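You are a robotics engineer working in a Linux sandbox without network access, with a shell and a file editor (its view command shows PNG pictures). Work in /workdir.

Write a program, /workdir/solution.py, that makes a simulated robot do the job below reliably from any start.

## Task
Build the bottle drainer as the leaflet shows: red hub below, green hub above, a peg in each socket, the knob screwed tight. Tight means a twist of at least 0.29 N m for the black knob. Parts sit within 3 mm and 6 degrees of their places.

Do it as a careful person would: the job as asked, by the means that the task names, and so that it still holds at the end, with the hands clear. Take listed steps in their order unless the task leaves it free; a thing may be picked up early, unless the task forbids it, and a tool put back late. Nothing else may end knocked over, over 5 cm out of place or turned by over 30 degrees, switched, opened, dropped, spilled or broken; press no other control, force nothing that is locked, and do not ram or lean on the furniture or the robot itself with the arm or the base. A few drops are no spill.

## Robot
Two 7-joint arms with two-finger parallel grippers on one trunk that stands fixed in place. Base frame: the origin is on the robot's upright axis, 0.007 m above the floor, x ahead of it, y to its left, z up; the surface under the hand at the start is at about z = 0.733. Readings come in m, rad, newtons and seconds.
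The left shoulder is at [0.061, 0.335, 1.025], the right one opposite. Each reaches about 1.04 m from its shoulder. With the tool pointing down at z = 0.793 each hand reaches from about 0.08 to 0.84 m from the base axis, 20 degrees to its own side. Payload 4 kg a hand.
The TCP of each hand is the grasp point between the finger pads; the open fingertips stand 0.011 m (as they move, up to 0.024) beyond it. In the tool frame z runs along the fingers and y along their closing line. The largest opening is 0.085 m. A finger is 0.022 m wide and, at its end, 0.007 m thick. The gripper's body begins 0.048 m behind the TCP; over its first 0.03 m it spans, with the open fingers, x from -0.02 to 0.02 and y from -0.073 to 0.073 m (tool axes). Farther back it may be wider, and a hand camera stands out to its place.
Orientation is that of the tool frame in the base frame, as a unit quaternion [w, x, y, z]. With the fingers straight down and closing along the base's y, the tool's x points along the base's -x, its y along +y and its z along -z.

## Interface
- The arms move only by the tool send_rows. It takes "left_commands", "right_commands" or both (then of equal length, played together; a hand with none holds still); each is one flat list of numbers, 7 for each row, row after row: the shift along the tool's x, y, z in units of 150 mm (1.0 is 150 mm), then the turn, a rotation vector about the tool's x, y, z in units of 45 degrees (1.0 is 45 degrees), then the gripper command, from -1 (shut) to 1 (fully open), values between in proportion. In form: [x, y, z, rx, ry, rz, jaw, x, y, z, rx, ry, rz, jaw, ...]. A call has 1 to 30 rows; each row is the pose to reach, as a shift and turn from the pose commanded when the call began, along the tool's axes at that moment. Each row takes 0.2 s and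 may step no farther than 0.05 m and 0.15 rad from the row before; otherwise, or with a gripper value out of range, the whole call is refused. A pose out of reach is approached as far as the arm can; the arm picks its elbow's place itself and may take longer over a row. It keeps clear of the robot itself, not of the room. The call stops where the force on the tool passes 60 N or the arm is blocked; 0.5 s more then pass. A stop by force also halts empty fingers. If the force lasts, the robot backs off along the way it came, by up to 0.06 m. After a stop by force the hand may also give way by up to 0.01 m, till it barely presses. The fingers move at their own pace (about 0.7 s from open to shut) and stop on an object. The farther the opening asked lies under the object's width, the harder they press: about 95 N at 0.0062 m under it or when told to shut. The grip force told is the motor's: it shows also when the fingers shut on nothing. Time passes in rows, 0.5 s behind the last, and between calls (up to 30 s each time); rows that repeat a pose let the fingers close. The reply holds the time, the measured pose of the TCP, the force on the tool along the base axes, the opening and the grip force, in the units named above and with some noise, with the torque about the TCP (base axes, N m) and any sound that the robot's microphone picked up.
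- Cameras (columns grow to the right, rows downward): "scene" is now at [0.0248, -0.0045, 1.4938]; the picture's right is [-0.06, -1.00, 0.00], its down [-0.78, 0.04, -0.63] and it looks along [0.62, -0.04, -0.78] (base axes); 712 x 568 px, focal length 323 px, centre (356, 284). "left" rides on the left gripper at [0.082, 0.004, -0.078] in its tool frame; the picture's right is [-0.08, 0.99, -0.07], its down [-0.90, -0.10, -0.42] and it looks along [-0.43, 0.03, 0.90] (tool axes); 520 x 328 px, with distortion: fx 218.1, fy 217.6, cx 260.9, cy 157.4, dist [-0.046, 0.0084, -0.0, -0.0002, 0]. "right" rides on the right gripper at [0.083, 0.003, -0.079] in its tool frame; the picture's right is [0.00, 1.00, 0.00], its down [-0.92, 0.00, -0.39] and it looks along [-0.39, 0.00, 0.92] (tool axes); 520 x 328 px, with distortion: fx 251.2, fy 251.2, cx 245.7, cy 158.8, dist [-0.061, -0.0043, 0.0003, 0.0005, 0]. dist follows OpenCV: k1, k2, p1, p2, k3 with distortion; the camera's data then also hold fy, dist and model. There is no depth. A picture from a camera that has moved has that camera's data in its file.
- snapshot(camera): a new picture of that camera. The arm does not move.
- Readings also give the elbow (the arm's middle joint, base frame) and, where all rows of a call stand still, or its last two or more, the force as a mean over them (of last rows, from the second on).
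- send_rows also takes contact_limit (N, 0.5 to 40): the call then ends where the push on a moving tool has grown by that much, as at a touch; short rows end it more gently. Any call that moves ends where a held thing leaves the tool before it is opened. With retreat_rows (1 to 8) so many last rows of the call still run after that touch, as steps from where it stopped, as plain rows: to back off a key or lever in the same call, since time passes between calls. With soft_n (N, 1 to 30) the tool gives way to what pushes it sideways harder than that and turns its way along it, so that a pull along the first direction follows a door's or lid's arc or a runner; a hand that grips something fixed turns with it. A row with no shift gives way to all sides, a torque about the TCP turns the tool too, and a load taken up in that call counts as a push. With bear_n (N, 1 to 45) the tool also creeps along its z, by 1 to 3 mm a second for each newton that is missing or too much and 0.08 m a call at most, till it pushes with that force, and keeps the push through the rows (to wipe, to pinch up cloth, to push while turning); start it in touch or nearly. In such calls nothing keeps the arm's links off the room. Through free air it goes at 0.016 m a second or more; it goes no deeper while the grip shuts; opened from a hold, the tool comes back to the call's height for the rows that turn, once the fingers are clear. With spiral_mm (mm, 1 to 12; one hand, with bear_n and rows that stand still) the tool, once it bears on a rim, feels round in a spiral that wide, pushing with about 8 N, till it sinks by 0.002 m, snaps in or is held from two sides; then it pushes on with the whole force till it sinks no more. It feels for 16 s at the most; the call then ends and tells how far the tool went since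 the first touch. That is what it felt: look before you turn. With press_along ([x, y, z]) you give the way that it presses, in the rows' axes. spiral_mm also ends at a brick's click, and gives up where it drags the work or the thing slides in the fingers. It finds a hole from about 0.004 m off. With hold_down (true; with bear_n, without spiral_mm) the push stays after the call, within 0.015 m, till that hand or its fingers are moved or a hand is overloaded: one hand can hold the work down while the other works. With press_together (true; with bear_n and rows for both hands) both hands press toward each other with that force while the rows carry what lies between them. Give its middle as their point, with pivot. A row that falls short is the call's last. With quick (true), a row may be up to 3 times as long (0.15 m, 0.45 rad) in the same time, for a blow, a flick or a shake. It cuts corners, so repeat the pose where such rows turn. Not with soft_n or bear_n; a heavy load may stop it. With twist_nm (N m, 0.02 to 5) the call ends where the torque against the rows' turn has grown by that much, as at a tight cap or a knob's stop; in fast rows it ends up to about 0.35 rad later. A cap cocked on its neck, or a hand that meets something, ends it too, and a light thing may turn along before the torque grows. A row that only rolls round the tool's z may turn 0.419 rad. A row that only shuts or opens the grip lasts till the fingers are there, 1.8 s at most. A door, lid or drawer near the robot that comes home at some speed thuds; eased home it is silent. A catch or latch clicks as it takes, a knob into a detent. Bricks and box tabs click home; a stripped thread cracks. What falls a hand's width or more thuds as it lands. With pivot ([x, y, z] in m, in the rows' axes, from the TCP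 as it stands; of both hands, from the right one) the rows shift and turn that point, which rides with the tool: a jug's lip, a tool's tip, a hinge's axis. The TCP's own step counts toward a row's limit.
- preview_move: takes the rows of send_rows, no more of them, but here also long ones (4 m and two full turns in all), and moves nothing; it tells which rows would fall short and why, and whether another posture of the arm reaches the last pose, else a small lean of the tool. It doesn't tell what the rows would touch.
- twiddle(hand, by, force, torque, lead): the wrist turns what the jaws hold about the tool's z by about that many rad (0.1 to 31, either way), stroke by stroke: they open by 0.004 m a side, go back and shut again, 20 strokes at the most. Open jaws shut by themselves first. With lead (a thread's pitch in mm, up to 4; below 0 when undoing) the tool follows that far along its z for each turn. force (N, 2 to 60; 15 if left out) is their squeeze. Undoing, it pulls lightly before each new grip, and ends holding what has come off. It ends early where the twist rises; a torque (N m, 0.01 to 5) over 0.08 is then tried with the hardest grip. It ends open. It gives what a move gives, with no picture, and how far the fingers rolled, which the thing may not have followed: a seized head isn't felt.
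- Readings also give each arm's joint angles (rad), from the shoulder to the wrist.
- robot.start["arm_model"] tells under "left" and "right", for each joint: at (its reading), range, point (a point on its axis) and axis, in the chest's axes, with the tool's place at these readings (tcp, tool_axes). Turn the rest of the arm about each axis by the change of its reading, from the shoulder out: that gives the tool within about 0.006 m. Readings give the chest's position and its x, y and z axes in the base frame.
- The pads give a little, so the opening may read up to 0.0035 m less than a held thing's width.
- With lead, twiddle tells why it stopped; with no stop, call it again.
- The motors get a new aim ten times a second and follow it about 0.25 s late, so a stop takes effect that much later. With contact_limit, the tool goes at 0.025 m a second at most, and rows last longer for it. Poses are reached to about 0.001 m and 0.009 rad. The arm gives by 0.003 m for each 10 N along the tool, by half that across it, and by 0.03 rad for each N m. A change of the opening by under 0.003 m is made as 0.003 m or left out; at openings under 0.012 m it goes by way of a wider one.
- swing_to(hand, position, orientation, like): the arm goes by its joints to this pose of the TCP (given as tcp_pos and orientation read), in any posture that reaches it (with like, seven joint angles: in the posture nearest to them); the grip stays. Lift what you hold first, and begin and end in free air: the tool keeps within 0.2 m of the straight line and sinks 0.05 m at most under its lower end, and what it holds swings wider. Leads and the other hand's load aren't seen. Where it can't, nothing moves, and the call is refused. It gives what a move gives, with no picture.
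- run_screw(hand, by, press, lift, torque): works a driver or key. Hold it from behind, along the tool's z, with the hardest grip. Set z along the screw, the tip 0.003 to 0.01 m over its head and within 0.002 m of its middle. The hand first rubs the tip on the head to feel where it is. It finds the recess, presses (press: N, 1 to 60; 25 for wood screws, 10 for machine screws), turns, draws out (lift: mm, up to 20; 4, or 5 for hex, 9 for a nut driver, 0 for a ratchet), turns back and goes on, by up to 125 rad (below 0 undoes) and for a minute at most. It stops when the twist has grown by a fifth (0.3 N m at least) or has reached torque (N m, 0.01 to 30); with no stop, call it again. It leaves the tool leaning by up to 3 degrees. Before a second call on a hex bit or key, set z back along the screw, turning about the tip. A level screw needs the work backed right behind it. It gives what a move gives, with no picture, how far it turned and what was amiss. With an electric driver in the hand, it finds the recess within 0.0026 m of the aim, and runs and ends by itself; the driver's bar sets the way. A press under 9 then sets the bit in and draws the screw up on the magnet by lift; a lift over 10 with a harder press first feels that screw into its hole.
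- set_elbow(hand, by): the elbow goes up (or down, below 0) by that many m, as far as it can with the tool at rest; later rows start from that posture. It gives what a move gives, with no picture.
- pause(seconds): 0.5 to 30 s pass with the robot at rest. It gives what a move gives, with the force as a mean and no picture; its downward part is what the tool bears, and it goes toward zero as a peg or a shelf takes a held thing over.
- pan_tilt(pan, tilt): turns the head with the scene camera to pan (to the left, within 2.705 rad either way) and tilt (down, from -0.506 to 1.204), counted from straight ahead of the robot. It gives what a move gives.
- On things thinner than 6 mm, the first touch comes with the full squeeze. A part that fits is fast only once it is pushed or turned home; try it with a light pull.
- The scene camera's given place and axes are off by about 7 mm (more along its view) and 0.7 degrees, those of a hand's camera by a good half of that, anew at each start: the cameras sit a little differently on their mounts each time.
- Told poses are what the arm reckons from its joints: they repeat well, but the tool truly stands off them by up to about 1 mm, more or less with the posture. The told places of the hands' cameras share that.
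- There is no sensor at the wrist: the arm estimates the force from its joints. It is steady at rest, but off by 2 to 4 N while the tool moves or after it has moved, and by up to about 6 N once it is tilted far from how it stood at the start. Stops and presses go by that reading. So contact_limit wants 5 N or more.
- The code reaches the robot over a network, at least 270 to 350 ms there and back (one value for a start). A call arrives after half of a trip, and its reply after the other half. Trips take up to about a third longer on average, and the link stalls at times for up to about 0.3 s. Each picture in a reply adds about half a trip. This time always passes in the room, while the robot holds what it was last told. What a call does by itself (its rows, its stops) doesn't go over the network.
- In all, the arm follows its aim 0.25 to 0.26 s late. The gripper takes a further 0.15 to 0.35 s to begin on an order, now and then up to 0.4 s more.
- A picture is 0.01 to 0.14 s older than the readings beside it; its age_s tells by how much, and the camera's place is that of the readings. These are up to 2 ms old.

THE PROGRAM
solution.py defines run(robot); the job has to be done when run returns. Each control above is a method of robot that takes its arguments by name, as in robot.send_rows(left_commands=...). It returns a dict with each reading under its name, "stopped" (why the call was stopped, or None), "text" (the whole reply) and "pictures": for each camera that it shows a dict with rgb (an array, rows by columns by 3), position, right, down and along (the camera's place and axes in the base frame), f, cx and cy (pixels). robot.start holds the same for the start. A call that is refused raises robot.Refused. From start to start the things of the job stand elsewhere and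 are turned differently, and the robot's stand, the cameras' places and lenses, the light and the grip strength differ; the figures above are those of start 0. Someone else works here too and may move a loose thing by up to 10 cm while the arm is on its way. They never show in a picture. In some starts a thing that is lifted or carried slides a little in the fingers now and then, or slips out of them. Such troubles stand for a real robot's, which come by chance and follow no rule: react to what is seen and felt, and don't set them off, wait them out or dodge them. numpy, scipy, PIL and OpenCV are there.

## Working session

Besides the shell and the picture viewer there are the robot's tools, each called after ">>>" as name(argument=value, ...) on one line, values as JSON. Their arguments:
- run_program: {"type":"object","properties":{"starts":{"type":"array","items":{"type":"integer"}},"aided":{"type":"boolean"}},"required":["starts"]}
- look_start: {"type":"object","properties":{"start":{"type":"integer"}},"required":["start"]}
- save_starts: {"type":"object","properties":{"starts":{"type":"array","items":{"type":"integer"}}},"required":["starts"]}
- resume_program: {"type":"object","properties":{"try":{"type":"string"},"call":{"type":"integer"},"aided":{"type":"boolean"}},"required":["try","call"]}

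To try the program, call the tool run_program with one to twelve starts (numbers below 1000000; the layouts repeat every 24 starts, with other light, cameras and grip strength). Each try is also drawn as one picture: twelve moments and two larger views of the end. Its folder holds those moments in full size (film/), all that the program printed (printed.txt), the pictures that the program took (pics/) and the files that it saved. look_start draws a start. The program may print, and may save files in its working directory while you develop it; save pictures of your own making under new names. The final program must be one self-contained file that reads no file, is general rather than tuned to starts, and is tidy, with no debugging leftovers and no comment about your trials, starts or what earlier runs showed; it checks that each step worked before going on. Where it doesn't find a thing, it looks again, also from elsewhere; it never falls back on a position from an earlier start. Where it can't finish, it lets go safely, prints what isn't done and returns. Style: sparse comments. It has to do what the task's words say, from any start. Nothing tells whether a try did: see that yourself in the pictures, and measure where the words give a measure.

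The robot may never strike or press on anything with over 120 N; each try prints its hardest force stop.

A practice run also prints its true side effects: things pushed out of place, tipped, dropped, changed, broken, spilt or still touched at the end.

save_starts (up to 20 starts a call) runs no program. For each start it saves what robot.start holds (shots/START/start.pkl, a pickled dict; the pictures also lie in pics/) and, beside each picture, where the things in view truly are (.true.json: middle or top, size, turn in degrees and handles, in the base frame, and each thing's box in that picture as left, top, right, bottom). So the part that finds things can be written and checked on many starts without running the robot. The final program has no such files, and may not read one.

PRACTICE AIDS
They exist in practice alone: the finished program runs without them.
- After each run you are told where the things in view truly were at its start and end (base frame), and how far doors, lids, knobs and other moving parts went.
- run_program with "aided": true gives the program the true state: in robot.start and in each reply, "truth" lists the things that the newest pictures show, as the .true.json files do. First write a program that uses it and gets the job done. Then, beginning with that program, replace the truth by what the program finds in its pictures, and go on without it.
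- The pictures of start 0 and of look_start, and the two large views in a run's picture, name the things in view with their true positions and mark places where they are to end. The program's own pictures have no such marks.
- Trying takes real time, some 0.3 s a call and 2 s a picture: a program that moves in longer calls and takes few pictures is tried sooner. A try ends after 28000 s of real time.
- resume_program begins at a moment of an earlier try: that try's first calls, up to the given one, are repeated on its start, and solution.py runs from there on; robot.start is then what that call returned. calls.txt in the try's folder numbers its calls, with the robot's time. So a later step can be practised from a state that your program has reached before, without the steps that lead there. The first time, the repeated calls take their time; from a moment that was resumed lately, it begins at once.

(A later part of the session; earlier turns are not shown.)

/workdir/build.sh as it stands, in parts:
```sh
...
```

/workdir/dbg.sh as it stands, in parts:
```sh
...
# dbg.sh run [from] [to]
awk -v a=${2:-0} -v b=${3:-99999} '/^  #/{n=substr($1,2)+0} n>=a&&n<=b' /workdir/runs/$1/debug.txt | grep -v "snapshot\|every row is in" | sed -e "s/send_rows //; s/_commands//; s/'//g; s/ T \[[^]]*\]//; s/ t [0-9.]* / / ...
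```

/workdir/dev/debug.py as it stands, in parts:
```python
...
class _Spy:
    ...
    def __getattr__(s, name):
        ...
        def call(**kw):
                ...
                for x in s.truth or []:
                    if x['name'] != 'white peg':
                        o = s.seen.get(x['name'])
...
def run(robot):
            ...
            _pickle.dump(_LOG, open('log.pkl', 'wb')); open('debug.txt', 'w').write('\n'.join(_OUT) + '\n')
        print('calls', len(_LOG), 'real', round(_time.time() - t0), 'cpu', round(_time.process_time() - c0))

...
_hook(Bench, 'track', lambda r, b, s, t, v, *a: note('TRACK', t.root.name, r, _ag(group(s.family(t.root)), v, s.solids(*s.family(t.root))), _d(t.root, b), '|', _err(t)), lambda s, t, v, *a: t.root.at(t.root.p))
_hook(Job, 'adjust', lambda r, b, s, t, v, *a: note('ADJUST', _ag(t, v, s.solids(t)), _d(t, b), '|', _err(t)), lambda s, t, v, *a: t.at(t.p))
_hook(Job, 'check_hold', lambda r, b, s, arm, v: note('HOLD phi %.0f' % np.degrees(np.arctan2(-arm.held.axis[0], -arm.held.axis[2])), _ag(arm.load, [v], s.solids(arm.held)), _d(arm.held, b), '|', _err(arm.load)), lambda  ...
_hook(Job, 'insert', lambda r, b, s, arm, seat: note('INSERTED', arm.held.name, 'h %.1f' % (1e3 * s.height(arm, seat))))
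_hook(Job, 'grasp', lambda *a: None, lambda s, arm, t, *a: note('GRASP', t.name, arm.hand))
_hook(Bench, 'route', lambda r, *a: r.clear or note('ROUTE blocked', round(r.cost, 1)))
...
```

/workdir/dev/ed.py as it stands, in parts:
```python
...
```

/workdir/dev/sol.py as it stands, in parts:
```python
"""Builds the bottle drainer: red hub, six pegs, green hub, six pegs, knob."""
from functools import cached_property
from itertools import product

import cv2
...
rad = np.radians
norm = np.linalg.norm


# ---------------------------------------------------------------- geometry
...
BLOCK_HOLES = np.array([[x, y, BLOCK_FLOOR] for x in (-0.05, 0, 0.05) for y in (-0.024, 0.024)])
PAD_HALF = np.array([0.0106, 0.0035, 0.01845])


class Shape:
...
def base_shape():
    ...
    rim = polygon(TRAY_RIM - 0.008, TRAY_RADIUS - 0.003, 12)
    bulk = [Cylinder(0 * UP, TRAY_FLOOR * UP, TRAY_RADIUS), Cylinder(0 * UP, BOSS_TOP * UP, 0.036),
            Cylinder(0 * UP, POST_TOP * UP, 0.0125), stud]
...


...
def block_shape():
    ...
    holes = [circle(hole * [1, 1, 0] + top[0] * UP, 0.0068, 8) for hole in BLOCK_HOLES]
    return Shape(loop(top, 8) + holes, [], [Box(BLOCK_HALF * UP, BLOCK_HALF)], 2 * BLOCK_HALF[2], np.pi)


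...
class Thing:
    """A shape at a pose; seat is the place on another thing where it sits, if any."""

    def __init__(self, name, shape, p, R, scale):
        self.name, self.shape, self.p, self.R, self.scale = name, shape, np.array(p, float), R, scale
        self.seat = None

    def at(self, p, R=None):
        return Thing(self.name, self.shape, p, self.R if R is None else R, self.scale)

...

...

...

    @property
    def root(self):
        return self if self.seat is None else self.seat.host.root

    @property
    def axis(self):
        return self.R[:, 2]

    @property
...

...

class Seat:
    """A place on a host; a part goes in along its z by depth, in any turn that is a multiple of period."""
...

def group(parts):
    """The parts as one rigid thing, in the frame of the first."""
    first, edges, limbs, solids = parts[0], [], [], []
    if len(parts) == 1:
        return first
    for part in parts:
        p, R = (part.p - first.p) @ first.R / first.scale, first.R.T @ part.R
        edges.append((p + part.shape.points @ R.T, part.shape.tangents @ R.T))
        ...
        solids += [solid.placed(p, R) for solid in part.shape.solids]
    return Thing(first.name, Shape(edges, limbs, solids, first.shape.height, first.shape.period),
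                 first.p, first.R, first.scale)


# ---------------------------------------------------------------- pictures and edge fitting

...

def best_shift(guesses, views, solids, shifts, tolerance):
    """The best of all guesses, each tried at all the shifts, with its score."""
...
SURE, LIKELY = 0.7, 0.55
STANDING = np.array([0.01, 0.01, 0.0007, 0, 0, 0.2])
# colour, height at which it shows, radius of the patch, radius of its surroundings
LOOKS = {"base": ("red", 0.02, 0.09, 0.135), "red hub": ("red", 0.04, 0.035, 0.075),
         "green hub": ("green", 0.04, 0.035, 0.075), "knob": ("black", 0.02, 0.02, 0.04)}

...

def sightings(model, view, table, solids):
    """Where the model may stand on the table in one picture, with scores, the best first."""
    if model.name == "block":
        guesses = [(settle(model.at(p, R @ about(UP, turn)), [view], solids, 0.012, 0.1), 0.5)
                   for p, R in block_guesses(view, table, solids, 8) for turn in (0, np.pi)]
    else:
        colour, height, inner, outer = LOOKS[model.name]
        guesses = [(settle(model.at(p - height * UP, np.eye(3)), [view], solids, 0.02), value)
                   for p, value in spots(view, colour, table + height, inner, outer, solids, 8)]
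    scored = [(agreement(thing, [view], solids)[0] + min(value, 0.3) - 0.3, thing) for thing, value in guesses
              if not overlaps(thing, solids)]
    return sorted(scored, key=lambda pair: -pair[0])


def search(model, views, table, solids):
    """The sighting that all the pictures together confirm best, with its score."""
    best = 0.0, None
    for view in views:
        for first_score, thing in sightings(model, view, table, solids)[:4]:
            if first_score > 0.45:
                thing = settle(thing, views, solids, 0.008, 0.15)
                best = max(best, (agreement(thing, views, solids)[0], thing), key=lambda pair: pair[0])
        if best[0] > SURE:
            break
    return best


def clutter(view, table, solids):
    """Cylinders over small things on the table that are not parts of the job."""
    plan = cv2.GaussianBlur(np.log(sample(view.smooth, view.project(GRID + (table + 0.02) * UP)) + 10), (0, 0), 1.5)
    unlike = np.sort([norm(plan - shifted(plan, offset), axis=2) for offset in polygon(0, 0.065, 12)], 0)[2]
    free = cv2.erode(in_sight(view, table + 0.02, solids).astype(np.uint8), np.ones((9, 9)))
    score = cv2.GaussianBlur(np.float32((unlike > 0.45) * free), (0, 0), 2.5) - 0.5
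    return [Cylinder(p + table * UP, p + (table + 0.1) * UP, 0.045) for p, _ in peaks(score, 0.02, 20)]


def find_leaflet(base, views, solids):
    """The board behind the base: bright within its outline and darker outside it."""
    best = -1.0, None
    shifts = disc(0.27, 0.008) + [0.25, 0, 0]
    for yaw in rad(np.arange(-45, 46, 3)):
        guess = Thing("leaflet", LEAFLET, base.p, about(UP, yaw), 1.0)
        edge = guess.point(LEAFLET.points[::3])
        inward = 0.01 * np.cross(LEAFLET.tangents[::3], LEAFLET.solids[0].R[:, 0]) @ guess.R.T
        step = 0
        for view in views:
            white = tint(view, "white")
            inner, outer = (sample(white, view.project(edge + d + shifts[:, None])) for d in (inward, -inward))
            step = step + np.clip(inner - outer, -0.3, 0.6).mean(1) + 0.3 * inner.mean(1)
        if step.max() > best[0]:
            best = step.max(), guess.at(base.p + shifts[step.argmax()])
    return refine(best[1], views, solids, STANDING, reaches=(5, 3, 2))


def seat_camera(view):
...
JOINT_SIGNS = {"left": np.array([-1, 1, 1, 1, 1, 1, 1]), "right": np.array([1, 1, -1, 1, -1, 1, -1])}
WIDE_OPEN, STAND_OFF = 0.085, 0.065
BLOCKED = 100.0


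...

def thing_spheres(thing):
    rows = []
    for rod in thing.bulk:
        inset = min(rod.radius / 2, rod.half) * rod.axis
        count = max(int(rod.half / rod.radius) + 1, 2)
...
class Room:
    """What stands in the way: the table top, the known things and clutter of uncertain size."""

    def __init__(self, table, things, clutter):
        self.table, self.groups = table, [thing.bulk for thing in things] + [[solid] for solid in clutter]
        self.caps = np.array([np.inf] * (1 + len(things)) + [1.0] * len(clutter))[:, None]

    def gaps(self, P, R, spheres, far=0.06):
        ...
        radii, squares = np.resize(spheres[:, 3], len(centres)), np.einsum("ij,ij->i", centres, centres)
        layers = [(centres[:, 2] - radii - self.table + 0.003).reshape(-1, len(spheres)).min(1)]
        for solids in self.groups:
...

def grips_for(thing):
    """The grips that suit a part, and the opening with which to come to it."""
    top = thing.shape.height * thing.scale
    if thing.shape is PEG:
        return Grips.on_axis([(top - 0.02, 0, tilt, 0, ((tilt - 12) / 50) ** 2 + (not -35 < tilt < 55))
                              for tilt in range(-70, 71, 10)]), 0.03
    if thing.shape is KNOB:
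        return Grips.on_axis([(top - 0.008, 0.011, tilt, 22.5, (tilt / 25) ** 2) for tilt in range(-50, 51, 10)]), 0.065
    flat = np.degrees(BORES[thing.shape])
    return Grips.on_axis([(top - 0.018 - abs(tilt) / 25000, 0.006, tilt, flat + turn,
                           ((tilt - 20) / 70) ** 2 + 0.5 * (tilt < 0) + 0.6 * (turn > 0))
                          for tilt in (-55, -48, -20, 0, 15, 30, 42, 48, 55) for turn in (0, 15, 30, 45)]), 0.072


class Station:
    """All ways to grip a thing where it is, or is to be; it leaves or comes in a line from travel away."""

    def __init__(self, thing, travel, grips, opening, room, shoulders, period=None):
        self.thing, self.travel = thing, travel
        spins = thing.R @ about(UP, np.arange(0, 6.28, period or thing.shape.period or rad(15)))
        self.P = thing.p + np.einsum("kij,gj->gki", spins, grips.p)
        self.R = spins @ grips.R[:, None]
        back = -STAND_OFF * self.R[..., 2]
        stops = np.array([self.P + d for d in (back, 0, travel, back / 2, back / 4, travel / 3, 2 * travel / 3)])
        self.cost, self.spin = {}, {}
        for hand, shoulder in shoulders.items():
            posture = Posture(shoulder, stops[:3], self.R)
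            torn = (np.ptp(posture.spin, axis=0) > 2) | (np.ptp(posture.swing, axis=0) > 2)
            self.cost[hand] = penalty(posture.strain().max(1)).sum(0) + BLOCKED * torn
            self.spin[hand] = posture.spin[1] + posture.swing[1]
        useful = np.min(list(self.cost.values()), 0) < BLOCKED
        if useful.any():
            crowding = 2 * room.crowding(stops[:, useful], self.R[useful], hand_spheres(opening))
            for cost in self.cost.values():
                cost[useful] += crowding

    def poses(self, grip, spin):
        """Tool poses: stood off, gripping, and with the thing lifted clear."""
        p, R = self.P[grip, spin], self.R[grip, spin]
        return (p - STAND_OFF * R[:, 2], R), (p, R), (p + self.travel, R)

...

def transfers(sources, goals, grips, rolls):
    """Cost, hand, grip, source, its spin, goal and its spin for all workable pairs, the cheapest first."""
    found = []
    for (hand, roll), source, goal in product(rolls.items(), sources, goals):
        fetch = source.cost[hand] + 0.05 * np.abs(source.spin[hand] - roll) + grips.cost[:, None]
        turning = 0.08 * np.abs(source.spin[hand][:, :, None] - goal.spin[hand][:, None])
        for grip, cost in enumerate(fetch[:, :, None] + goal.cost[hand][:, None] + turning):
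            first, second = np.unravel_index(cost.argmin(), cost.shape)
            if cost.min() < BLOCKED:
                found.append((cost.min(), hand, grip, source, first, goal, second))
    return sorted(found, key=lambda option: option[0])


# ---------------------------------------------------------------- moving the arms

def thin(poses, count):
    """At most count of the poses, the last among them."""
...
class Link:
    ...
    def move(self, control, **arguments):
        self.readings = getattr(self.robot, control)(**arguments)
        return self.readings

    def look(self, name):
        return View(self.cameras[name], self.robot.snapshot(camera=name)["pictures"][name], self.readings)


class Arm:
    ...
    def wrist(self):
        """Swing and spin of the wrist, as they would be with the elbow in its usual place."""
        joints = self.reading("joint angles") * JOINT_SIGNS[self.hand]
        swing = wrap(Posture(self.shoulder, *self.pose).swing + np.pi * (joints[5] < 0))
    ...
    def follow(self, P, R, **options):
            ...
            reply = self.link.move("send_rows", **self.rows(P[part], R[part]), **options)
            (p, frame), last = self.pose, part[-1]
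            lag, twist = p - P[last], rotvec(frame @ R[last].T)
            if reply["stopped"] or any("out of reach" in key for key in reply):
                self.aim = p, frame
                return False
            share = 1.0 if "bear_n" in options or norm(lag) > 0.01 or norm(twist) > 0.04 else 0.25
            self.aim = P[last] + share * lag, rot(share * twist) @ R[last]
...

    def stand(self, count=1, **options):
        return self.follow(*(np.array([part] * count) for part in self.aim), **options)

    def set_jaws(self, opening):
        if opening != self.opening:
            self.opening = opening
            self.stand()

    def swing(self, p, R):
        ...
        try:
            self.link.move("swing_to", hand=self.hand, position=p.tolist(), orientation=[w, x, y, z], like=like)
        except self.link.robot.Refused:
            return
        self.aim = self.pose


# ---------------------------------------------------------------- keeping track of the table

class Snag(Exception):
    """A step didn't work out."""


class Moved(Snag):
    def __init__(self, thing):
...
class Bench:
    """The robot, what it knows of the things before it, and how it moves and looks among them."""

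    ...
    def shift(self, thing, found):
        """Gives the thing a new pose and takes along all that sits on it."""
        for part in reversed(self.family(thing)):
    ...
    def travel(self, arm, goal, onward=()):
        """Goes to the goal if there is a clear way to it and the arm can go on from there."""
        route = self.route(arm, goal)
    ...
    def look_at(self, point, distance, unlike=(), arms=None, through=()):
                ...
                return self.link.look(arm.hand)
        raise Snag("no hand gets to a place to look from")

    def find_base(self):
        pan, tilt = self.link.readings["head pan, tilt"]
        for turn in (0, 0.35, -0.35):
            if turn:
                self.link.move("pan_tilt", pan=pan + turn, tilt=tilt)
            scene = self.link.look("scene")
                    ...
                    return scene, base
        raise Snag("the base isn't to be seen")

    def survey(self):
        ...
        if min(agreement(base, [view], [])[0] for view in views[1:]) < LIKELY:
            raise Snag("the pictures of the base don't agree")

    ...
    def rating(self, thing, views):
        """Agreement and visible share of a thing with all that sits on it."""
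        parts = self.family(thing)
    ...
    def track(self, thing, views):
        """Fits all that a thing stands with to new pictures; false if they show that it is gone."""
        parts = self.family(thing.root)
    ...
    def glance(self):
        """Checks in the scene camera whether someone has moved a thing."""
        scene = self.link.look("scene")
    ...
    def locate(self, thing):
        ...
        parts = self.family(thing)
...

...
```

```bash
cd /workdir && ls runs/014_start100 runs/014_start100/film && nproc && cat dev/h2.py
```

```text
runs/014_start100:
calls.txt
debug.txt
film
film.png
log.pkl
pics
printed.txt
solution.py

runs/014_start100/film:
00_0s.png
01_17s.png
02_52s.png
03_85s.png
04_125s.png
05_162s.png
06_205s.png
07_254s.png
08_331s.png
09_386s.png
10_482s.png
11_515s.png
2
from util import *
rows=[]
for run in sys.argv[1:]:
    L,S=states(run)
    for i in S:
        c=L[i][1]['camera']
        if S[i]['held'].get(c) and S[i]['held'][c][0]=='peg':
            job,v=job_at(L,S,i); arm=job.arms[HANDS.index(c)]; so=job.solids(arm.held); p,R=v.tool; t=arm.held.placed(p,R)
            a=refine(t,[v],so,[0.001,0.0003,0.001,0.006,0.01,0.006],R,p)
            b=best_pose(a,[v],so,np.zeros((1,3)),np.outer(spread(.2,.01),R[:,1]),p,1.0)
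            b=refine(b,[v],so,[0.0007,0.0003,0.0007,0.006,0.03,0.006],R,p)
            c_=best_pose(a,[v],so,np.outer(spread(.008,.0005),a.axis),np.outer(spread(.2,.01),R[:,1]),p,1.0)
            c_=refine(c_,[v],so,[0.0007,0.0003,0.0007,0.006,0.03,0.006],R,p)
            F=np.column_stack([np.cross(R[:,1],a.axis),R[:,1],a.axis])
            rows.append([int(run[-2:]),i,np.degrees(np.arctan2(-arm.held.axis[0],-arm.held.axis[2]))]+[x for q in (a,b,c_) for x in (agreement(q,[v],so)[0],*((q.p-t.p)@F*1e3)[::2])])
rows=np.array(rows); np.set_printoptions(precision=2,linewidth=200); print(len(rows),rows.mean(0),np.median(np.abs(rows),0))
print(rows[(np.abs(rows[:,[7,10,11]]).max(1)>1.8)])
```

View /workdir/runs/014_start100/film.png

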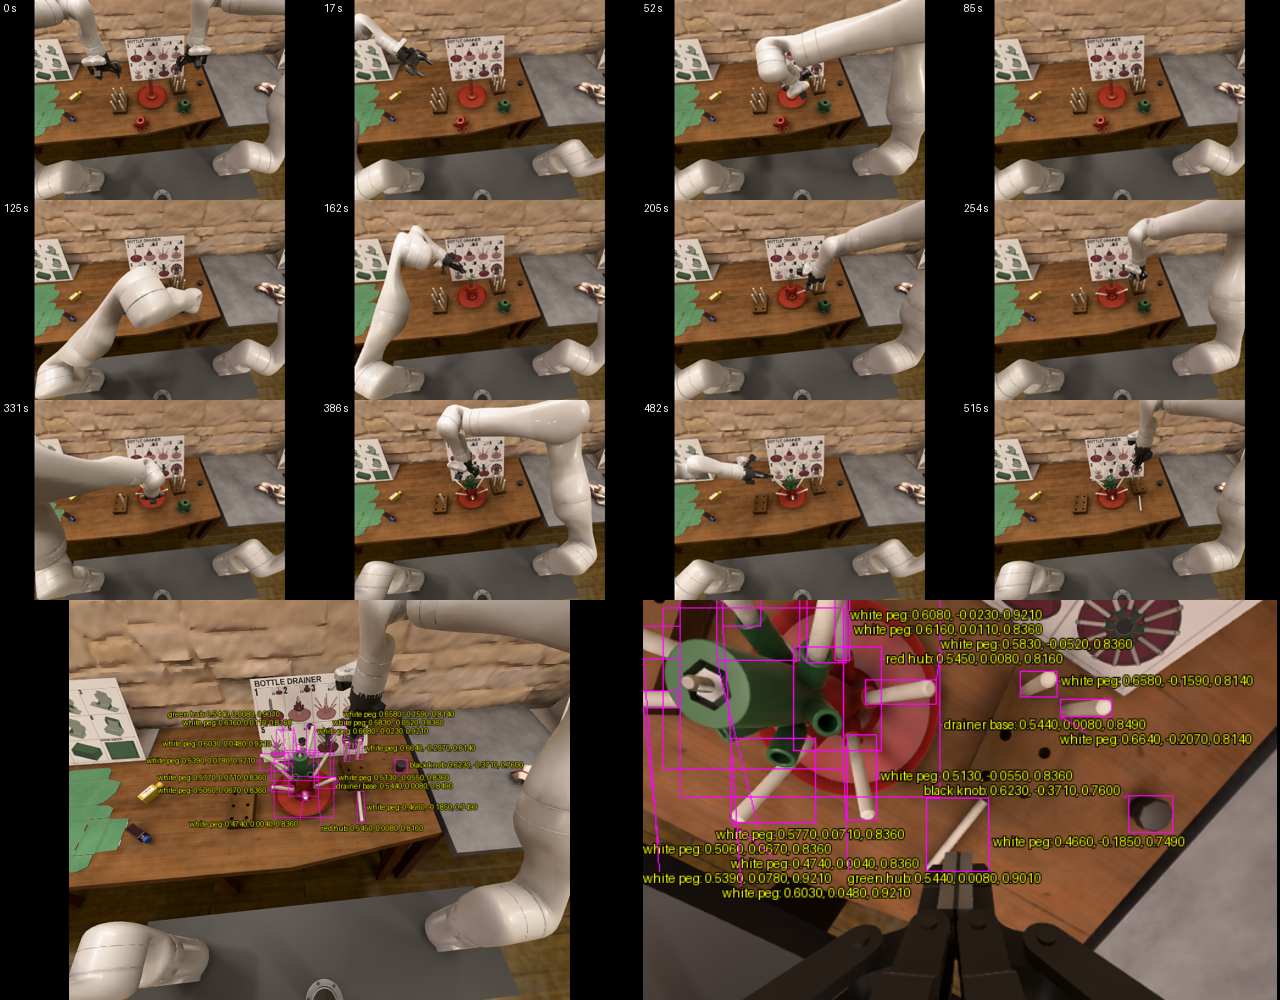

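```bash
cd /workdir && cat runs/014_start100/printed.txt; W=190 ./dbg.sh 014_start98 40 110
```

```text
<run_path>.Snag: the peg has slipped from the fingers
calls 282 real 412 cpu 34
  #40 {right: 1} p [0.3557,-0.0216,0.8316] F [-1.3,-0.5,-0.9] w 0.0724 0.0 
  #41 {right: 6,contact_limit: 8} p [0.3657,-0.0618,0.7946] F [0.0,0.9,0.3] w 0.0724 0.1 
TRACK red hub True ag 0.79 vis 1.54 d [-0.  -0.1 -0.3] r [-0. -0. -0.] | red hub err [-0.9  1.1 -0.5] tilt 0.0/0 dyaw 0.0
  #43 {right: 1} p [0.366,-0.0613,0.7949] F [-0.1,0.9,-0.2] w 0.0393 47.0 
  #44 {right: 4} p [0.3657,-0.0619,0.8319] F [-1.0,-1.3,-3.0] w 0.0393 46.4 
HOLD phi 47 ag 0.77 vis 0.81 d [-0.1 -0.1  0.7] r [ 0.1 -0.3  0.1] | red hub err [-1.1  1.2 -0.8] tilt 0.3/0 dyaw -0.1
  #47 {right: 9} p [0.5827,-0.026,1.0149] F [0.9,-0.2,-3.0] w 0.0393 47.1 
HOLD phi 47 ag 0.77 vis 0.82 d [-0.1 -0.1  0.1] r [ 0.  -0.1 -0.1] | red hub err [-1.7  0.2 -0.9] tilt 0.1/0 dyaw -0.0
TRACK base True ag 0.70 vis 0.26 d [-0.8  0.  -0. ] r [ 0. -0.  0.] | base err [-0.8  0.7 -0.5] tilt 0.0/0 dyaw 0.1
  #49 {right: 1,contact_limit: 12} p [0.5819,-0.0273,1.0105] F [1.2,-0.4,-1.8] w 0.0393 46.6 
  #50 {right: 1,contact_limit: 12} p [0.5812,-0.0265,1.0005] F [1.3,-1.7,-1.8] w 0.0393 46.8 
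  #51 {right: 19,contact_limit: 8} p [0.5815,-0.0266,0.8227] F [0.0,-2.9,5.7] w 0.0393 47.2 
INSERTED red hub h -0.5
  #52 {right: 1} p [0.5814,-0.0266,0.8228] F [2.4,-0.7,-1.8] w 0.0728 0.1 
  #53 {right: 5} p [0.5368,-0.0114,0.863] F [0.8,-1.1,-1.4] w 0.0728 0.1 
TRACK base True ag 0.77 vis 0.83 d [ 0.4 -0.  -0. ] r [ 0.  -0.  -0.1] | red hub err [-1.4 -0.2 -0.5] tilt 0.0/0 dyaw -0.8
ADJUST ag 0.72 vis 0.92 d [-0.2  0.3  0.2] r [-0.2 -0.3  0.4] | red hub err [-1.8  0.2 -0.4] tilt 0.4/0 dyaw -0.4
GLANCE base 0.0 0.0
GLANCE block 0.79 0.53
GLANCE block 0.89 0.1
GLANCE green hub 0.68 0.97
GLANCE knob 0.0 0.0
  #57 {right: 21} p [0.2821,-0.7657,1.0836] F [-0.3,-0.2,-1.7] w 0.0728 0.1 
  #58 {left: 1} p [0.2825,0.7666,1.0845] F [-1.0,-0.9,1.0] w 0.0304 0.1 
  #60 {left: 20} p [0.5356,0.2648,0.8785] F [0.3,0.3,1.9] w 0.0304 0.1 
GRASP peg left
TRACK block True ag 0.81 vis 0.93 d [ 0.3 -0.3 -0.2] r [-0.   0.  -0.1] | peg err [0.1 0.4 0.3] tilt 0.0/0
  #62 {left: 1} p [0.5379,0.2562,0.8715] F [-1.0,-1.2,3.0] w 0.0304 0.1 
  #63 {left: 6,contact_limit: 8} p [0.5506,0.2161,0.8356] F [1.0,-0.7,2.9] w 0.0304 0.0 
TRACK block True ag 0.80 vis 1.51 d [ 0.1 -0.1 -0.2] r [0. 0. 0.] | peg err [0.2 0.3 0.1] tilt 0.0/0
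  #65 {left: 1} p [0.5514,0.2164,0.8356] F [-0.6,-1.4,3.8] w 0.0108 46.8 
  #66 {left: 5} p [0.5518,0.2154,0.8858] F [-0.3,0.2,1.7] w 0.0108 46.9 
HOLD phi 50 ag 0.71 vis 0.82 d [ 0.4 -0.1 -0.6] r [ 0.   0.1 -0. ] | peg err [-0.3 -0.1  0.4] tilt 0.2/0
  #69 {left: 14} p [0.703,-0.0038,0.886] F [-0.4,0.6,2.1] w 0.0108 46.6 
HOLD phi 50 ag 0.79 vis 0.82 d [ 0.1  0.  -0.1] r [-0.  0.  0.] | peg err [-0.1  0.5 -0.5] tilt 39.6/40
TRACK base True ag 0.81 vis 0.38 d [ 0.6 -0.4 -0.4] r [ 0.   0.  -0.2] | red hub err [-1.  -0.2 -0.8] tilt 0.4/0 dyaw -0.4
  #71 {left: 1,contact_limit: 12} p [0.701,-0.0048,0.8814] F [0.9,1.2,2.9] w 0.0108 46.7 
  #72 {left: 1,contact_limit: 12} p [0.6945,-0.0064,0.8747] F [0.4,0.8,2.2] w 0.0108 46.8 
  #73 {left: 4,contact_limit: 8} p [0.6735,-0.0099,0.8489] F [4.1,1.5,5.4] w 0.0108 47.0 
INSERTED peg h 0.0
  #74 {left: 1} p [0.6734,-0.0099,0.849] F [0.1,0.6,1.8] w 0.03 0.0 
  #75 {left: 5} p [0.6774,0.0403,0.8849] F [0.7,-0.2,2.7] w 0.03 0.0 
TRACK base True ag 0.81 vis 0.76 d [ 0.1 -0.2  0.2] r [0.  0.  0.4] | peg err [0.2 1.3 0.3] tilt 42.2/42
ADJUST ag 0.75 vis 0.71 d [-0.  0.  0.] r [ 0.  0. -0.] | peg err [0.2 1.3 0.2] tilt 42.3/42
GLANCE base 0.69 0.94
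GLANCE block 0.78 0.96
GLANCE block 0.78 1.0
GLANCE green hub 0.68 1.0
GLANCE knob 0.79 1.0
  #79 {left: 22} p [0.2833,0.7667,1.0855] F [0.4,-2.0,0.6] w 0.03 0.0 
  #80 {right: 1} p [0.2819,-0.7657,1.0835] F [0.3,0.1,-0.6] w 0.03 0.1 
  #82 {right: 25} p [0.5234,0.1769,0.8903] F [0.0,-1.1,-1.2] w 0.03 0.1 
GRASP peg right
TRACK block True ag 0.77 vis 0.85 d [-0.8  0.6 -0. ] r [-0.  0. -0.] | peg err [-1.1 -0.1  0.1] tilt 0.0/0
  #84 {right: 1} p [0.5253,0.1778,0.8834] F [0.3,-1.4,-1.6] w 0.03 0.0 
  #85 {right: 6,contact_limit: 8} p [0.5531,0.172,0.8353] F [-0.2,-1.2,-1.1] w 0.03 0.1 
TRACK block True ag 0.78 vis 1.30 d [-0.  -0.1  0. ] r [-0.  0. -0.] | peg err [-1.1 -0.1  0.2] tilt 0.0/0
  #87 {right: 1} p [0.5531,0.172,0.8353] F [-0.2,-1.2,-1.0] w 0.0112 46.5 
  #88 {right: 5} p [0.5531,0.1719,0.8856] F [-0.1,-0.9,-0.9] w 0.0112 47.2 
HOLD phi 30 ag 0.80 vis 0.48 d [-0.2 -0.3 -0. ] r [ 0.1 -0.  -0.1] | peg err [-1.  -0.2  0.5] tilt 0.2/0
  #91 {right: 15} p [0.6666,-0.1168,0.8853] F [-1.4,-1.5,0.0] w 0.0108 46.9 
HOLD phi 30 ag 0.72 vis 0.62 d [1.6 0.1 0.3] r [-0.   0.3  0. ] | peg err [-0.8  0.1 -0.2] tilt 40.0/40
TRACK base True ag 0.84 vis 0.57 d [-0.7  0.4  0.1] r [ 0. -0. -1.] | red hub err [-0.6  0.8 -0.4] tilt 0.4/0 dyaw 0.0
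  #93 {right: 1,contact_limit: 12} p [0.6638,-0.1165,0.8836] F [-0.4,-1.1,-1.0] w 0.0108 46.8 
  #94 {right: 2,contact_limit: 12} p [0.6595,-0.1112,0.8756] F [-0.5,-2.2,-0.7] w 0.0108 47.0 
  #95 {right: 4,contact_limit: 8} p [0.6447,-0.0957,0.8499] F [2.4,-4.9,3.9] w 0.0108 46.6 
INSERTED peg h 0.2
  #96 {right: 1} p [0.6447,-0.0957,0.8499] F [0.1,-1.7,-1.7] w 0.0304 0.1 
  #97 {right: 5} p [0.6434,-0.1075,0.9089] F [-0.3,-1.2,-2.1] w 0.0304 0.0 
TRACK base True ag 0.83 vis 0.80 d [0.1 0.4 0.4] r [ 0.   0.  -0.5] | peg err [-1.1  1.6  0.9] tilt 42.1/43
ADJUST ag 0.82 vis 0.73 d [ 0.2 -0.3  0.3] r [0.2 0.3 0.1] | peg err [-0.6  1.2  1. ] tilt 42.4/43
GLANCE base 0.69 0.95
GLANCE block 0.82 1.0
GLANCE block 0.78 1.0
GLANCE green hub 0.71 1.0
GLANCE knob 0.78 1.0
  #101 {right: 20} p [0.2844,-0.7649,1.0866] F [0.3,-0.1,-0.9] w 0.0304 0.0 
  #103 {left: 18} p [0.6513,0.2309,0.8992] F [-1.4,-1.1,2.4] w 0.03 0.0 
GRASP peg left
TRACK block True ag 0.88 vis 0.73 d [ 0.4 -0.  -0. ] r [0. 0. 0.] | peg err [-0.4  0.1  0.1] tilt 0.0/0
  #105 {left: 1} p [0.6507,0.2281,0.8903] F [-1.1,-0.7,2.0] w 0.03 0.0 
  #106 {left: 6,contact_limit: 8} p [0.6457,0.2229,0.8354] F [-0.2,-2.4,1.2] w 0.03 0.0 
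TRACK block True ag 0.85 vis 1.13 d [ 0. -0.  0.] r [ 0.  -0.  -0.1] | peg err [-0.3  0.   0.2] tilt 0.0/0
  #108 {left: 1} p [0.6456,0.2229,0.8358] F [-1.3,-1.1,1.7] w 0.0112 46.8 
  #109 {left: 5} p [0.6451,0.2228,0.8867] F [-0.3,-1.4,0.0] w 0.0112 47.4 
HOLD phi 10 ag 0.86 vis 0.71 d [ 0.6  0.2 -0.1] r [-0.2  0.2  0. ] | peg err [0.6 0.2 0.1] tilt 0.3/0
```

```bash
cd /workdir && grep -n "bear_n\|TURNED" runs/014_start101/debug.txt | tail -12 | sed -e "s/send_rows //; s/_commands//; s/'//g; s/, /,/g; s/ q \[[^]]*\]//" | cut -c1-330; echo; grep -n "bear_n\|TURNED" runs/014_start98/debug.txt | tail -8 | sed -e "s/send_rows //; s/_commands//; s/'//g; s/, /,/g; s/ q \[[^]]*\]//" | cut -c1-330
```

```text
668:  #430 {left: 30,bear_n: 25,twist_nm: 0.55,press_along: [-0.0,0.0,1.0]} t 837.5 p [0.4228,0.1872,0.9625] F [-6.2,1.8,25.8] T [0.35,0.18,-0.07] w 0.0408 55.0 
669:TURNED 38.34 False 0.0005
676:  #437 {left: 30,bear_n: 25,twist_nm: 0.55,press_along: [-0.0,0.0,1.0]} t 854.8 p [0.422,0.187,0.9629] F [-6.2,3.9,27.7] T [0.11,0.21,0.19] w 0.0408 60.1 
677:TURNED 39.96 False 0.0009
684:  #444 {left: 30,bear_n: 25,twist_nm: 0.55,press_along: [0.01,-0.0,1.0]} t 872.5 p [0.4223,0.1873,0.9621] F [-5.9,3.4,22.7] T [0.12,0.29,0.11] w 0.0408 55.1 
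685:TURNED 41.58 False 0.0001
692:  #451 {left: 30,bear_n: 25,twist_nm: 0.55,press_along: [0.0,-0.0,1.0]} t 891.0 p [0.4221,0.187,0.9614] F [-4.3,3.8,24.5] T [0.03,0.09,0.16] w 0.0408 57.6 
693:TURNED 43.2 False -0.0006
700:  #458 {left: 30,bear_n: 25,twist_nm: 0.55,press_along: [0.01,-0.0,1.0]} t 909.4 p [0.4245,0.1854,0.9619] F [-3.1,0.3,3.1] T [0.49,-0.19,0.12] w 0.0408 59.7 [stopped in row 26 (left hand): the torque grew by the amount asked; the commanded pose is now the measured one]
701:TURNED 44.43 True -0.0001
708:  #465 {left: 30,bear_n: 25,twist_nm: 0.55,press_along: [0.0,-0.01,1.0]} t 920.6 p [0.4249,0.1853,0.9628] F [1.6,2.0,-0.7] T [-0.07,0.11,0.22] w 0.0408 56.5 [stopped in row 6 (left hand): the torque grew by the amount asked; the commanded pose is now the measured one]
709:TURNED 44.53 True 0.0008

677:  #448 {right: 30,bear_n: 25,twist_nm: 0.55,press_along: [0.0,0.0,1.0]} t 872.1 p [0.5876,-0.0279,0.9533] F [-1.9,-4.0,24.8] T [-0.21,0.42,0.14] w 0.0387 46.4 
678:TURNED 43.17 False -0.001
685:  #455 {right: 30,bear_n: 25,twist_nm: 0.55,press_along: [0.0,-0.0,1.0]} t 889.4 p [0.5875,-0.0269,0.9541] F [-4.7,-5.5,24.3] T [-0.12,0.1,0.03] w 0.0387 46.9 
686:TURNED 44.79 False -0.0002
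693:  #462 {right: 30,bear_n: 25,twist_nm: 0.55,press_along: [0.0,0.0,1.0]} t 908.5 p [0.5877,-0.027,0.954] F [1.7,-1.5,0.1] T [-0.14,0.71,0.07] w 0.0387 46.1 [stopped in row 30 (right hand): the torque grew by the amount asked; the commanded pose is now the measured one]
694:TURNED 46.37 True -0.0003
701:  #469 {right: 30,bear_n: 25,twist_nm: 0.55,press_along: [0.01,0.0,1.0]} t 920.3 p [0.5873,-0.0282,0.9548] F [-0.4,-3.6,1.7] T [0.23,0.21,-0.29] w 0.0387 46.8 [stopped in row 6 (right hand): the torque grew by the amount asked; the commanded pose is now the measured one]
702:TURNED 46.41 True 0.0005
```

```bash
cd /workdir && cp -r src src_v14 && cd dev && cat > e5.py <<'EOF'
from ed import *
# ---- parts
sub('''    bulk = [Cylinder(0 * UP, TRAY_FLOOR * UP, TRAY_RADIUS),''','''    bulk = [Cylinder(0 * UP, (TRAY_FLOOR - GRAZE) * UP, TRAY_RADIUS),''')
sub('''PAD_HALF = np.array([0.0106, 0.0035, 0.01845])
''','''PAD_HALF = np.array([0.0106, 0.0035, 0.01845])
GRAZE = 0.003  # how much closer than to other things the fingers may come to a surface that parts lie on
''')
sub('''    return Shape(loop(top, 8) + holes, [], [Box(BLOCK_HALF * UP, BLOCK_HALF)], 2 * BLOCK_HALF[2], np.pi)
''','''    box, lowered = (Box((BLOCK_HALF - inset) * UP, BLOCK_HALF) for inset in (0, GRAZE))
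    return Shape(loop(top, 8) + holes, [], [box], 2 * BLOCK_HALF[2], np.pi, [lowered])
''')
sub('''    """A shape at a pose; seat is the place on another thing where it sits, if any."""
''','''    """A shape at a pose. It may sit in a seat on another thing; fitted means that it is found to be home there."""
''')
sub('''        self.seat = None

    def at(''','''        self.seat, self.fitted = None, False

    def at(''')
sub('''    @property
    def root(self):''','''    def aligned(self, axis):
        return self.at(self.p, rot(turn_onto(self.axis, axis)) @ self.R)

    def flipped(self):
        return self.at(self.top, self.R @ about(Y, np.pi))

    @cached_property
    def seats(self):
        if self.shape is BLOCK:
            return [Seat(self, PEG, hole, np.eye(3), 2 * BLOCK_HALF[2] - BLOCK_FLOOR) for hole in BLOCK_HOLES]
        if self.shape in BORES:
            return [Seat(self, PEG, p - SOCKET_DEPTH * R[:, 2], R, SOCKET_DEPTH) for p, R in map(socket, range(6))]
        if self.shape is BASE:
            hubs = [Seat(self, hub, level * UP, about(UP, -BORES[hub]), STUD_TOP - level, np.pi / 3)
                    for hub, level in ((RED_HUB, BOSS_TOP), (GREEN_HUB, BOSS_TOP + HUB_HEIGHT))]
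            return hubs + [Seat(self, KNOB, (STUD_TOP - KNOB_ENTRY) * UP, np.eye(3), KNOB_ENTRY)]
        return []

    @property
    def root(self):''')
sub('''    @property
    def middle(self):
        return self.point(UP * self.shape.height / 2)
''','''    @property
    def top(self):
        return self.point(UP * self.shape.height)

    @property
    def middle(self):
        return (self.p + self.top) / 2
''')
between('class Seat:','def group(parts)','''TABLE = Thing("table", None, np.zeros(3), np.eye(3), 1.0)


class Seat:
    """A place on a host that takes one shape; it goes in by depth, in any turn that is a multiple of period."""

    def __init__(self, host, takes, p, R, depth=0.0, period=None):
        self.host, self.takes, self.p, self.R = host, takes, p, R
        self.depth, self.period = depth * host.scale, period

    @property
    def way_out(self):
        return UP if self.host is TABLE else self.host.R @ self.R[:, 2]

    def holding(self, thing):
        return thing.at(self.host.point(self.p), self.host.R @ self.R)

    def resting(self, thing):
        """The part as it lies here once let go: a leaning peg sags in its socket."""
        goal = self.holding(thing)
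        thing = thing.aligned(goal.axis).at(goal.p)
        if thing.shape is PEG:
            thing.nudge(0, rad(3.9) * np.cross(UP, thing.axis), thing.point(SOCKET_DEPTH / 2 * UP))
        return thing

    def height(self, thing):
        return (thing.p - self.host.point(self.p)) @ self.way_out

    def contains(self, thing):
        height = self.height(thing)
        beside = norm(thing.p - self.host.point(self.p) - height * self.way_out)
        return beside < 0.008 and -0.01 < height < self.depth and angle_between(thing.axis, self.way_out) < 0.25


''')
# ---- vision
sub('''def best_shift(''','''def surest(guesses, views, solids):
    """The guess that the pictures confirm best, with its score; one that is mostly hidden counts less."""
    ratings = [agreement(guess, views, solids) for guess in guesses]
    scores = [score * min(seen / 0.6, 1) for score, seen in ratings]
    return max(zip(scores, guesses), key=first, default=(0.0, None))


def best_shift(''')
sub('''from itertools import product
''','''from itertools import combinations_with_replacement, product
from operator import itemgetter
''')
sub('''norm = np.linalg.norm
''','''norm = np.linalg.norm
first = itemgetter(0)
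''')
sub('''    first, edges, limbs, solids = parts[0], [], [], []
    if len(parts) == 1:
        return first
    for part in parts:
        p, R = (part.p - first.p) @ first.R / first.scale, first.R.T @ part.R''','''    host, edges, limbs, solids = parts[0], [], [], []
    if len(parts) == 1:
        return host
    for part in parts:
        p, R = (part.p - host.p) @ host.R / host.scale, host.R.T @ part.R''')
sub('''    return Thing(first.name, Shape(edges, limbs, solids, first.shape.height, first.shape.period),
                 first.p, first.R, first.scale)''','''    shape = Shape(edges, limbs, solids, host.shape.height, host.shape.period)
    return Thing(host.name, shape, host.p, host.R, host.scale)''')
# ---- search
sub('''STANDING = np.array([0.01, 0.01, 0.0007, 0, 0, 0.2])
''','''# how freely a fit may shift and turn a thing
STANDING = np.array([0.01, 0.01, 0.0007, 0, 0, 0.2])
SETTLED = np.array([0.0015, 0.0015, 0.0003, 0, 0, 0.02])
SEATED = np.array([0.0005, 0.0005, 0.002, 0.02, 0.02, 0.05])
GRIPPED = np.array([0.001, 0.0003, 0.001, 0.006, 0.01, 0.006])
FREE = np.array([0.005, 0.005, 0.005, 0.2, 0.2, 0.2])
''')
sub('''"knob": ("black", 0.02, 0.02, 0.04)}''','''"knob": ("black", 0.02, 0.02, 0.04),
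         "peg": ("white", 0.006, 0.006, 0.03)}''')
between('def sightings(','def search(','''def sightings(model, view, table, solids):
    """Where the model may stand on the table in one picture, with scores, the best first."""
    model = model.aligned(UP).at([*model.p[:2], table])
    if model.name == "block":
        near = best_shift([model], [view], solids, disc(0.11, CELL), 2.0)[1]
        places = [(p, R @ about(UP, turn)) for p, R in block_guesses(view, table, solids, 8) for turn in (0, np.pi)]
        guesses = [(settle(model.at(*place), [view], solids, 0.012, 0.1), 0.5) for place in [(near.p, near.R), *places]]
    else:
        colour, height, inner, outer = LOOKS[model.name]
        guesses = [(settle(model.at(p - height * UP), [view], solids, 0.02), value)
                   for p, value in spots(view, colour, table + height, inner, outer, solids, 8)]
    scored = [(agreement(thing, [view], solids)[0] + min(value, 0.3) - 0.3, thing) for thing, value in guesses
              if not overlaps(thing, solids)]
    return sorted(scored, key=first, reverse=True)


''')
between('def search(','def clutter(','''def search(model, views, table, solids):
    """The sighting that all the pictures together confirm best, with its score."""
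    best = 0.0, None
    for view in views:
        guesses = [settle(thing, views, solids, 0.008, 0.15)
                   for score, thing in sightings(model, view, table, solids)[:4] if score > 0.45]
        best = max(best, surest(guesses, views, solids), key=first)
        if best[0] > SURE:
            break
    return best


def in_seat(thing, seat, views, solids):
    """The part fitted into the seat, as deep as the pictures show it to be."""
    home = refine(seat.resting(thing), views, solids, SEATED, seat.holding(thing).R)
    raised = best_shift([home], views, solids, np.outer(np.arange(0, seat.depth, 0.001), home.axis), 1.0)[1]
    return better(home, refine(raised, views, solids, SEATED, home.R), views, solids, 0.08)


def stray_patches(view, colour, size, table, known):
    """A soft mask of the patches of a colour, up to that size, which no known solid accounts for."""
    pixels_per_metre = view.focal[0] / (view.eye[2] - table)
    kernel = np.ones((2 * int(0.6 * size * pixels_per_metre) + 1,) * 2)
    uv = np.argwhere(cv2.morphologyEx(tint(view, colour), cv2.MORPH_TOPHAT, kernel) > 0.45)[:, ::-1]
    mask = np.zeros(view.size[::-1], np.float32)
    if len(uv):
        uv = uv[view.inside(uv) & ~hidden(view.eye + 1.5 * view.rays(uv), view.eye, view.robot + known, -0.002)]
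        mask[uv[:, 1], uv[:, 0]] = 1
    return cv2.GaussianBlur(mask, (0, 0), 0.002 * pixels_per_metre)


def tumbled(model, views, table, known, rng, count=600):
    """Poses in any attitude in which the model fills stray patches of its colour in several pictures at once."""
    colour, _, _, size = LOOKS[model.name]
    masks = [stray_patches(view, colour, size, table, known) for view in views]

    def cover(points):
        return sum(sample(mask, view.project(points)) for mask, view in zip(masks, views)) * (points[..., 2] > table)

    pixels = np.argwhere(masks[0] > 0.5)[:, ::-1]
    if len(pixels) == 0:
        return []
    seeds = np.vstack([views[0].on_plane(rng.choice(pixels, 2000), table + z) for z in np.arange(0.006, 0.2, CELL)])
    odds = cover(seeds).astype(float) ** 4 / (seeds[:, 2] - table + 0.02) + 1e-9
    P, R = rng.choice(seeds, count, p=odds / odds.sum()), rot(rng.normal(size=(count, 3)) * 3)
    body = np.vstack([np.linspace(rod.a, rod.b, 10)[1:-1] + rng.permutation(circle(0, rod.radius - CELL, 8, rod.axis)[0])
                      for rod in model.seen_from(model.middle, model.R).solids])
    merit = np.zeros(count)
    for stride in np.geomspace(1, 0.05, 50):
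        shifts, turns = rng.normal(size=(2, count, 3)) * rng.random((2, count, 1)) * stride
        tried_P, tried_R = P + 0.03 * shifts, rot(1.5 * turns) @ R
        tried = cover(tried_P[:, None] + body @ tried_R.transpose(0, 2, 1)).mean(1)
        gain = tried > merit
        P[gain], R[gain], merit[gain] = tried_P[gain], tried_R[gain], tried[gain]
    guesses = []
    while len(guesses) < 20 and merit.max() > 0.8:
        i = merit.argmax()
        guesses.append(model.seen_from(model.middle, model.R).placed(P[i], R[i]))
        merit[(norm(P - P[i], axis=1) < 0.01) & (angle_between(R[:, :, 2], R[i, :, 2]) < 0.3)] = 0
    return guesses


def fit_freely(guess, views, solids):
    """Fits a rough pose closely, first searching along and about the part's axis."""
    for _ in range(2):
        turns = np.outer(spread((guess.shape.period or 0) / 2, 0.1), guess.axis)
        guess = best_pose(guess, views, solids, np.outer(spread(0.015, 0.001), guess.axis), turns, guess.middle, 2.0)
        guess = refine(guess, views, solids, FREE, pivot=guess.middle, reaches=(4, 2.5, 1.5))
    if guess.shape is not PEG:
        return guess
    guess = guess.flipped() if guess.axis[2] < 0 else guess
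    return guess.at(guess.p, about(UP, np.arctan2(guess.axis[1], guess.axis[0]))).aligned(guess.axis)


def fit_in_grip(load, tool, views, solids, radius):
    """Fits a held part that may have slid by that much and turned between the pads."""
    p, R = tool
    pitches, rolls = (spread(0.5, 0.012), [0]) if load.shape is PEG else (spread(0.4, 0.08), spread(0.27, 0.09))
    turns = [pitch * R[:, 1] + roll * load.axis for pitch in pitches for roll in rolls]
    found = best_pose(load, views, solids, disc(radius, 0.0015, R[:, 0], R[:, 2]), turns, p, 2.0 if radius else 1.0)
    return refine(found, views, solids, GRIPPED * (3 if radius else [0.7, 1, 0.7, 1, 3, 1]), R, p)


''')
# ---- planning
sub('''    def __init__(self, table, things, clutter):
        self.table, self.groups = table, [thing.bulk for thing in things] + [[solid] for solid in clutter]
        self.caps = np.array([np.inf] * (1 + len(things)) + [1.0] * len(clutter))[:, None]''','''    def __init__(self, table, groups, clutter):
        self.table, self.groups = table, groups + [[solid] for solid in clutter]
        self.caps = np.array([np.inf] * (1 + len(groups)) + [1.0] * len(clutter))[:, None]''')
sub('the table top, the known things and clutter','the table top, groups of known solids and clutter')
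sub('- self.table + 0.003)','- self.table + GRAZE)')
sub('''def thing_spheres(thing):
    rows = []
''','''def thing_spheres(thing):
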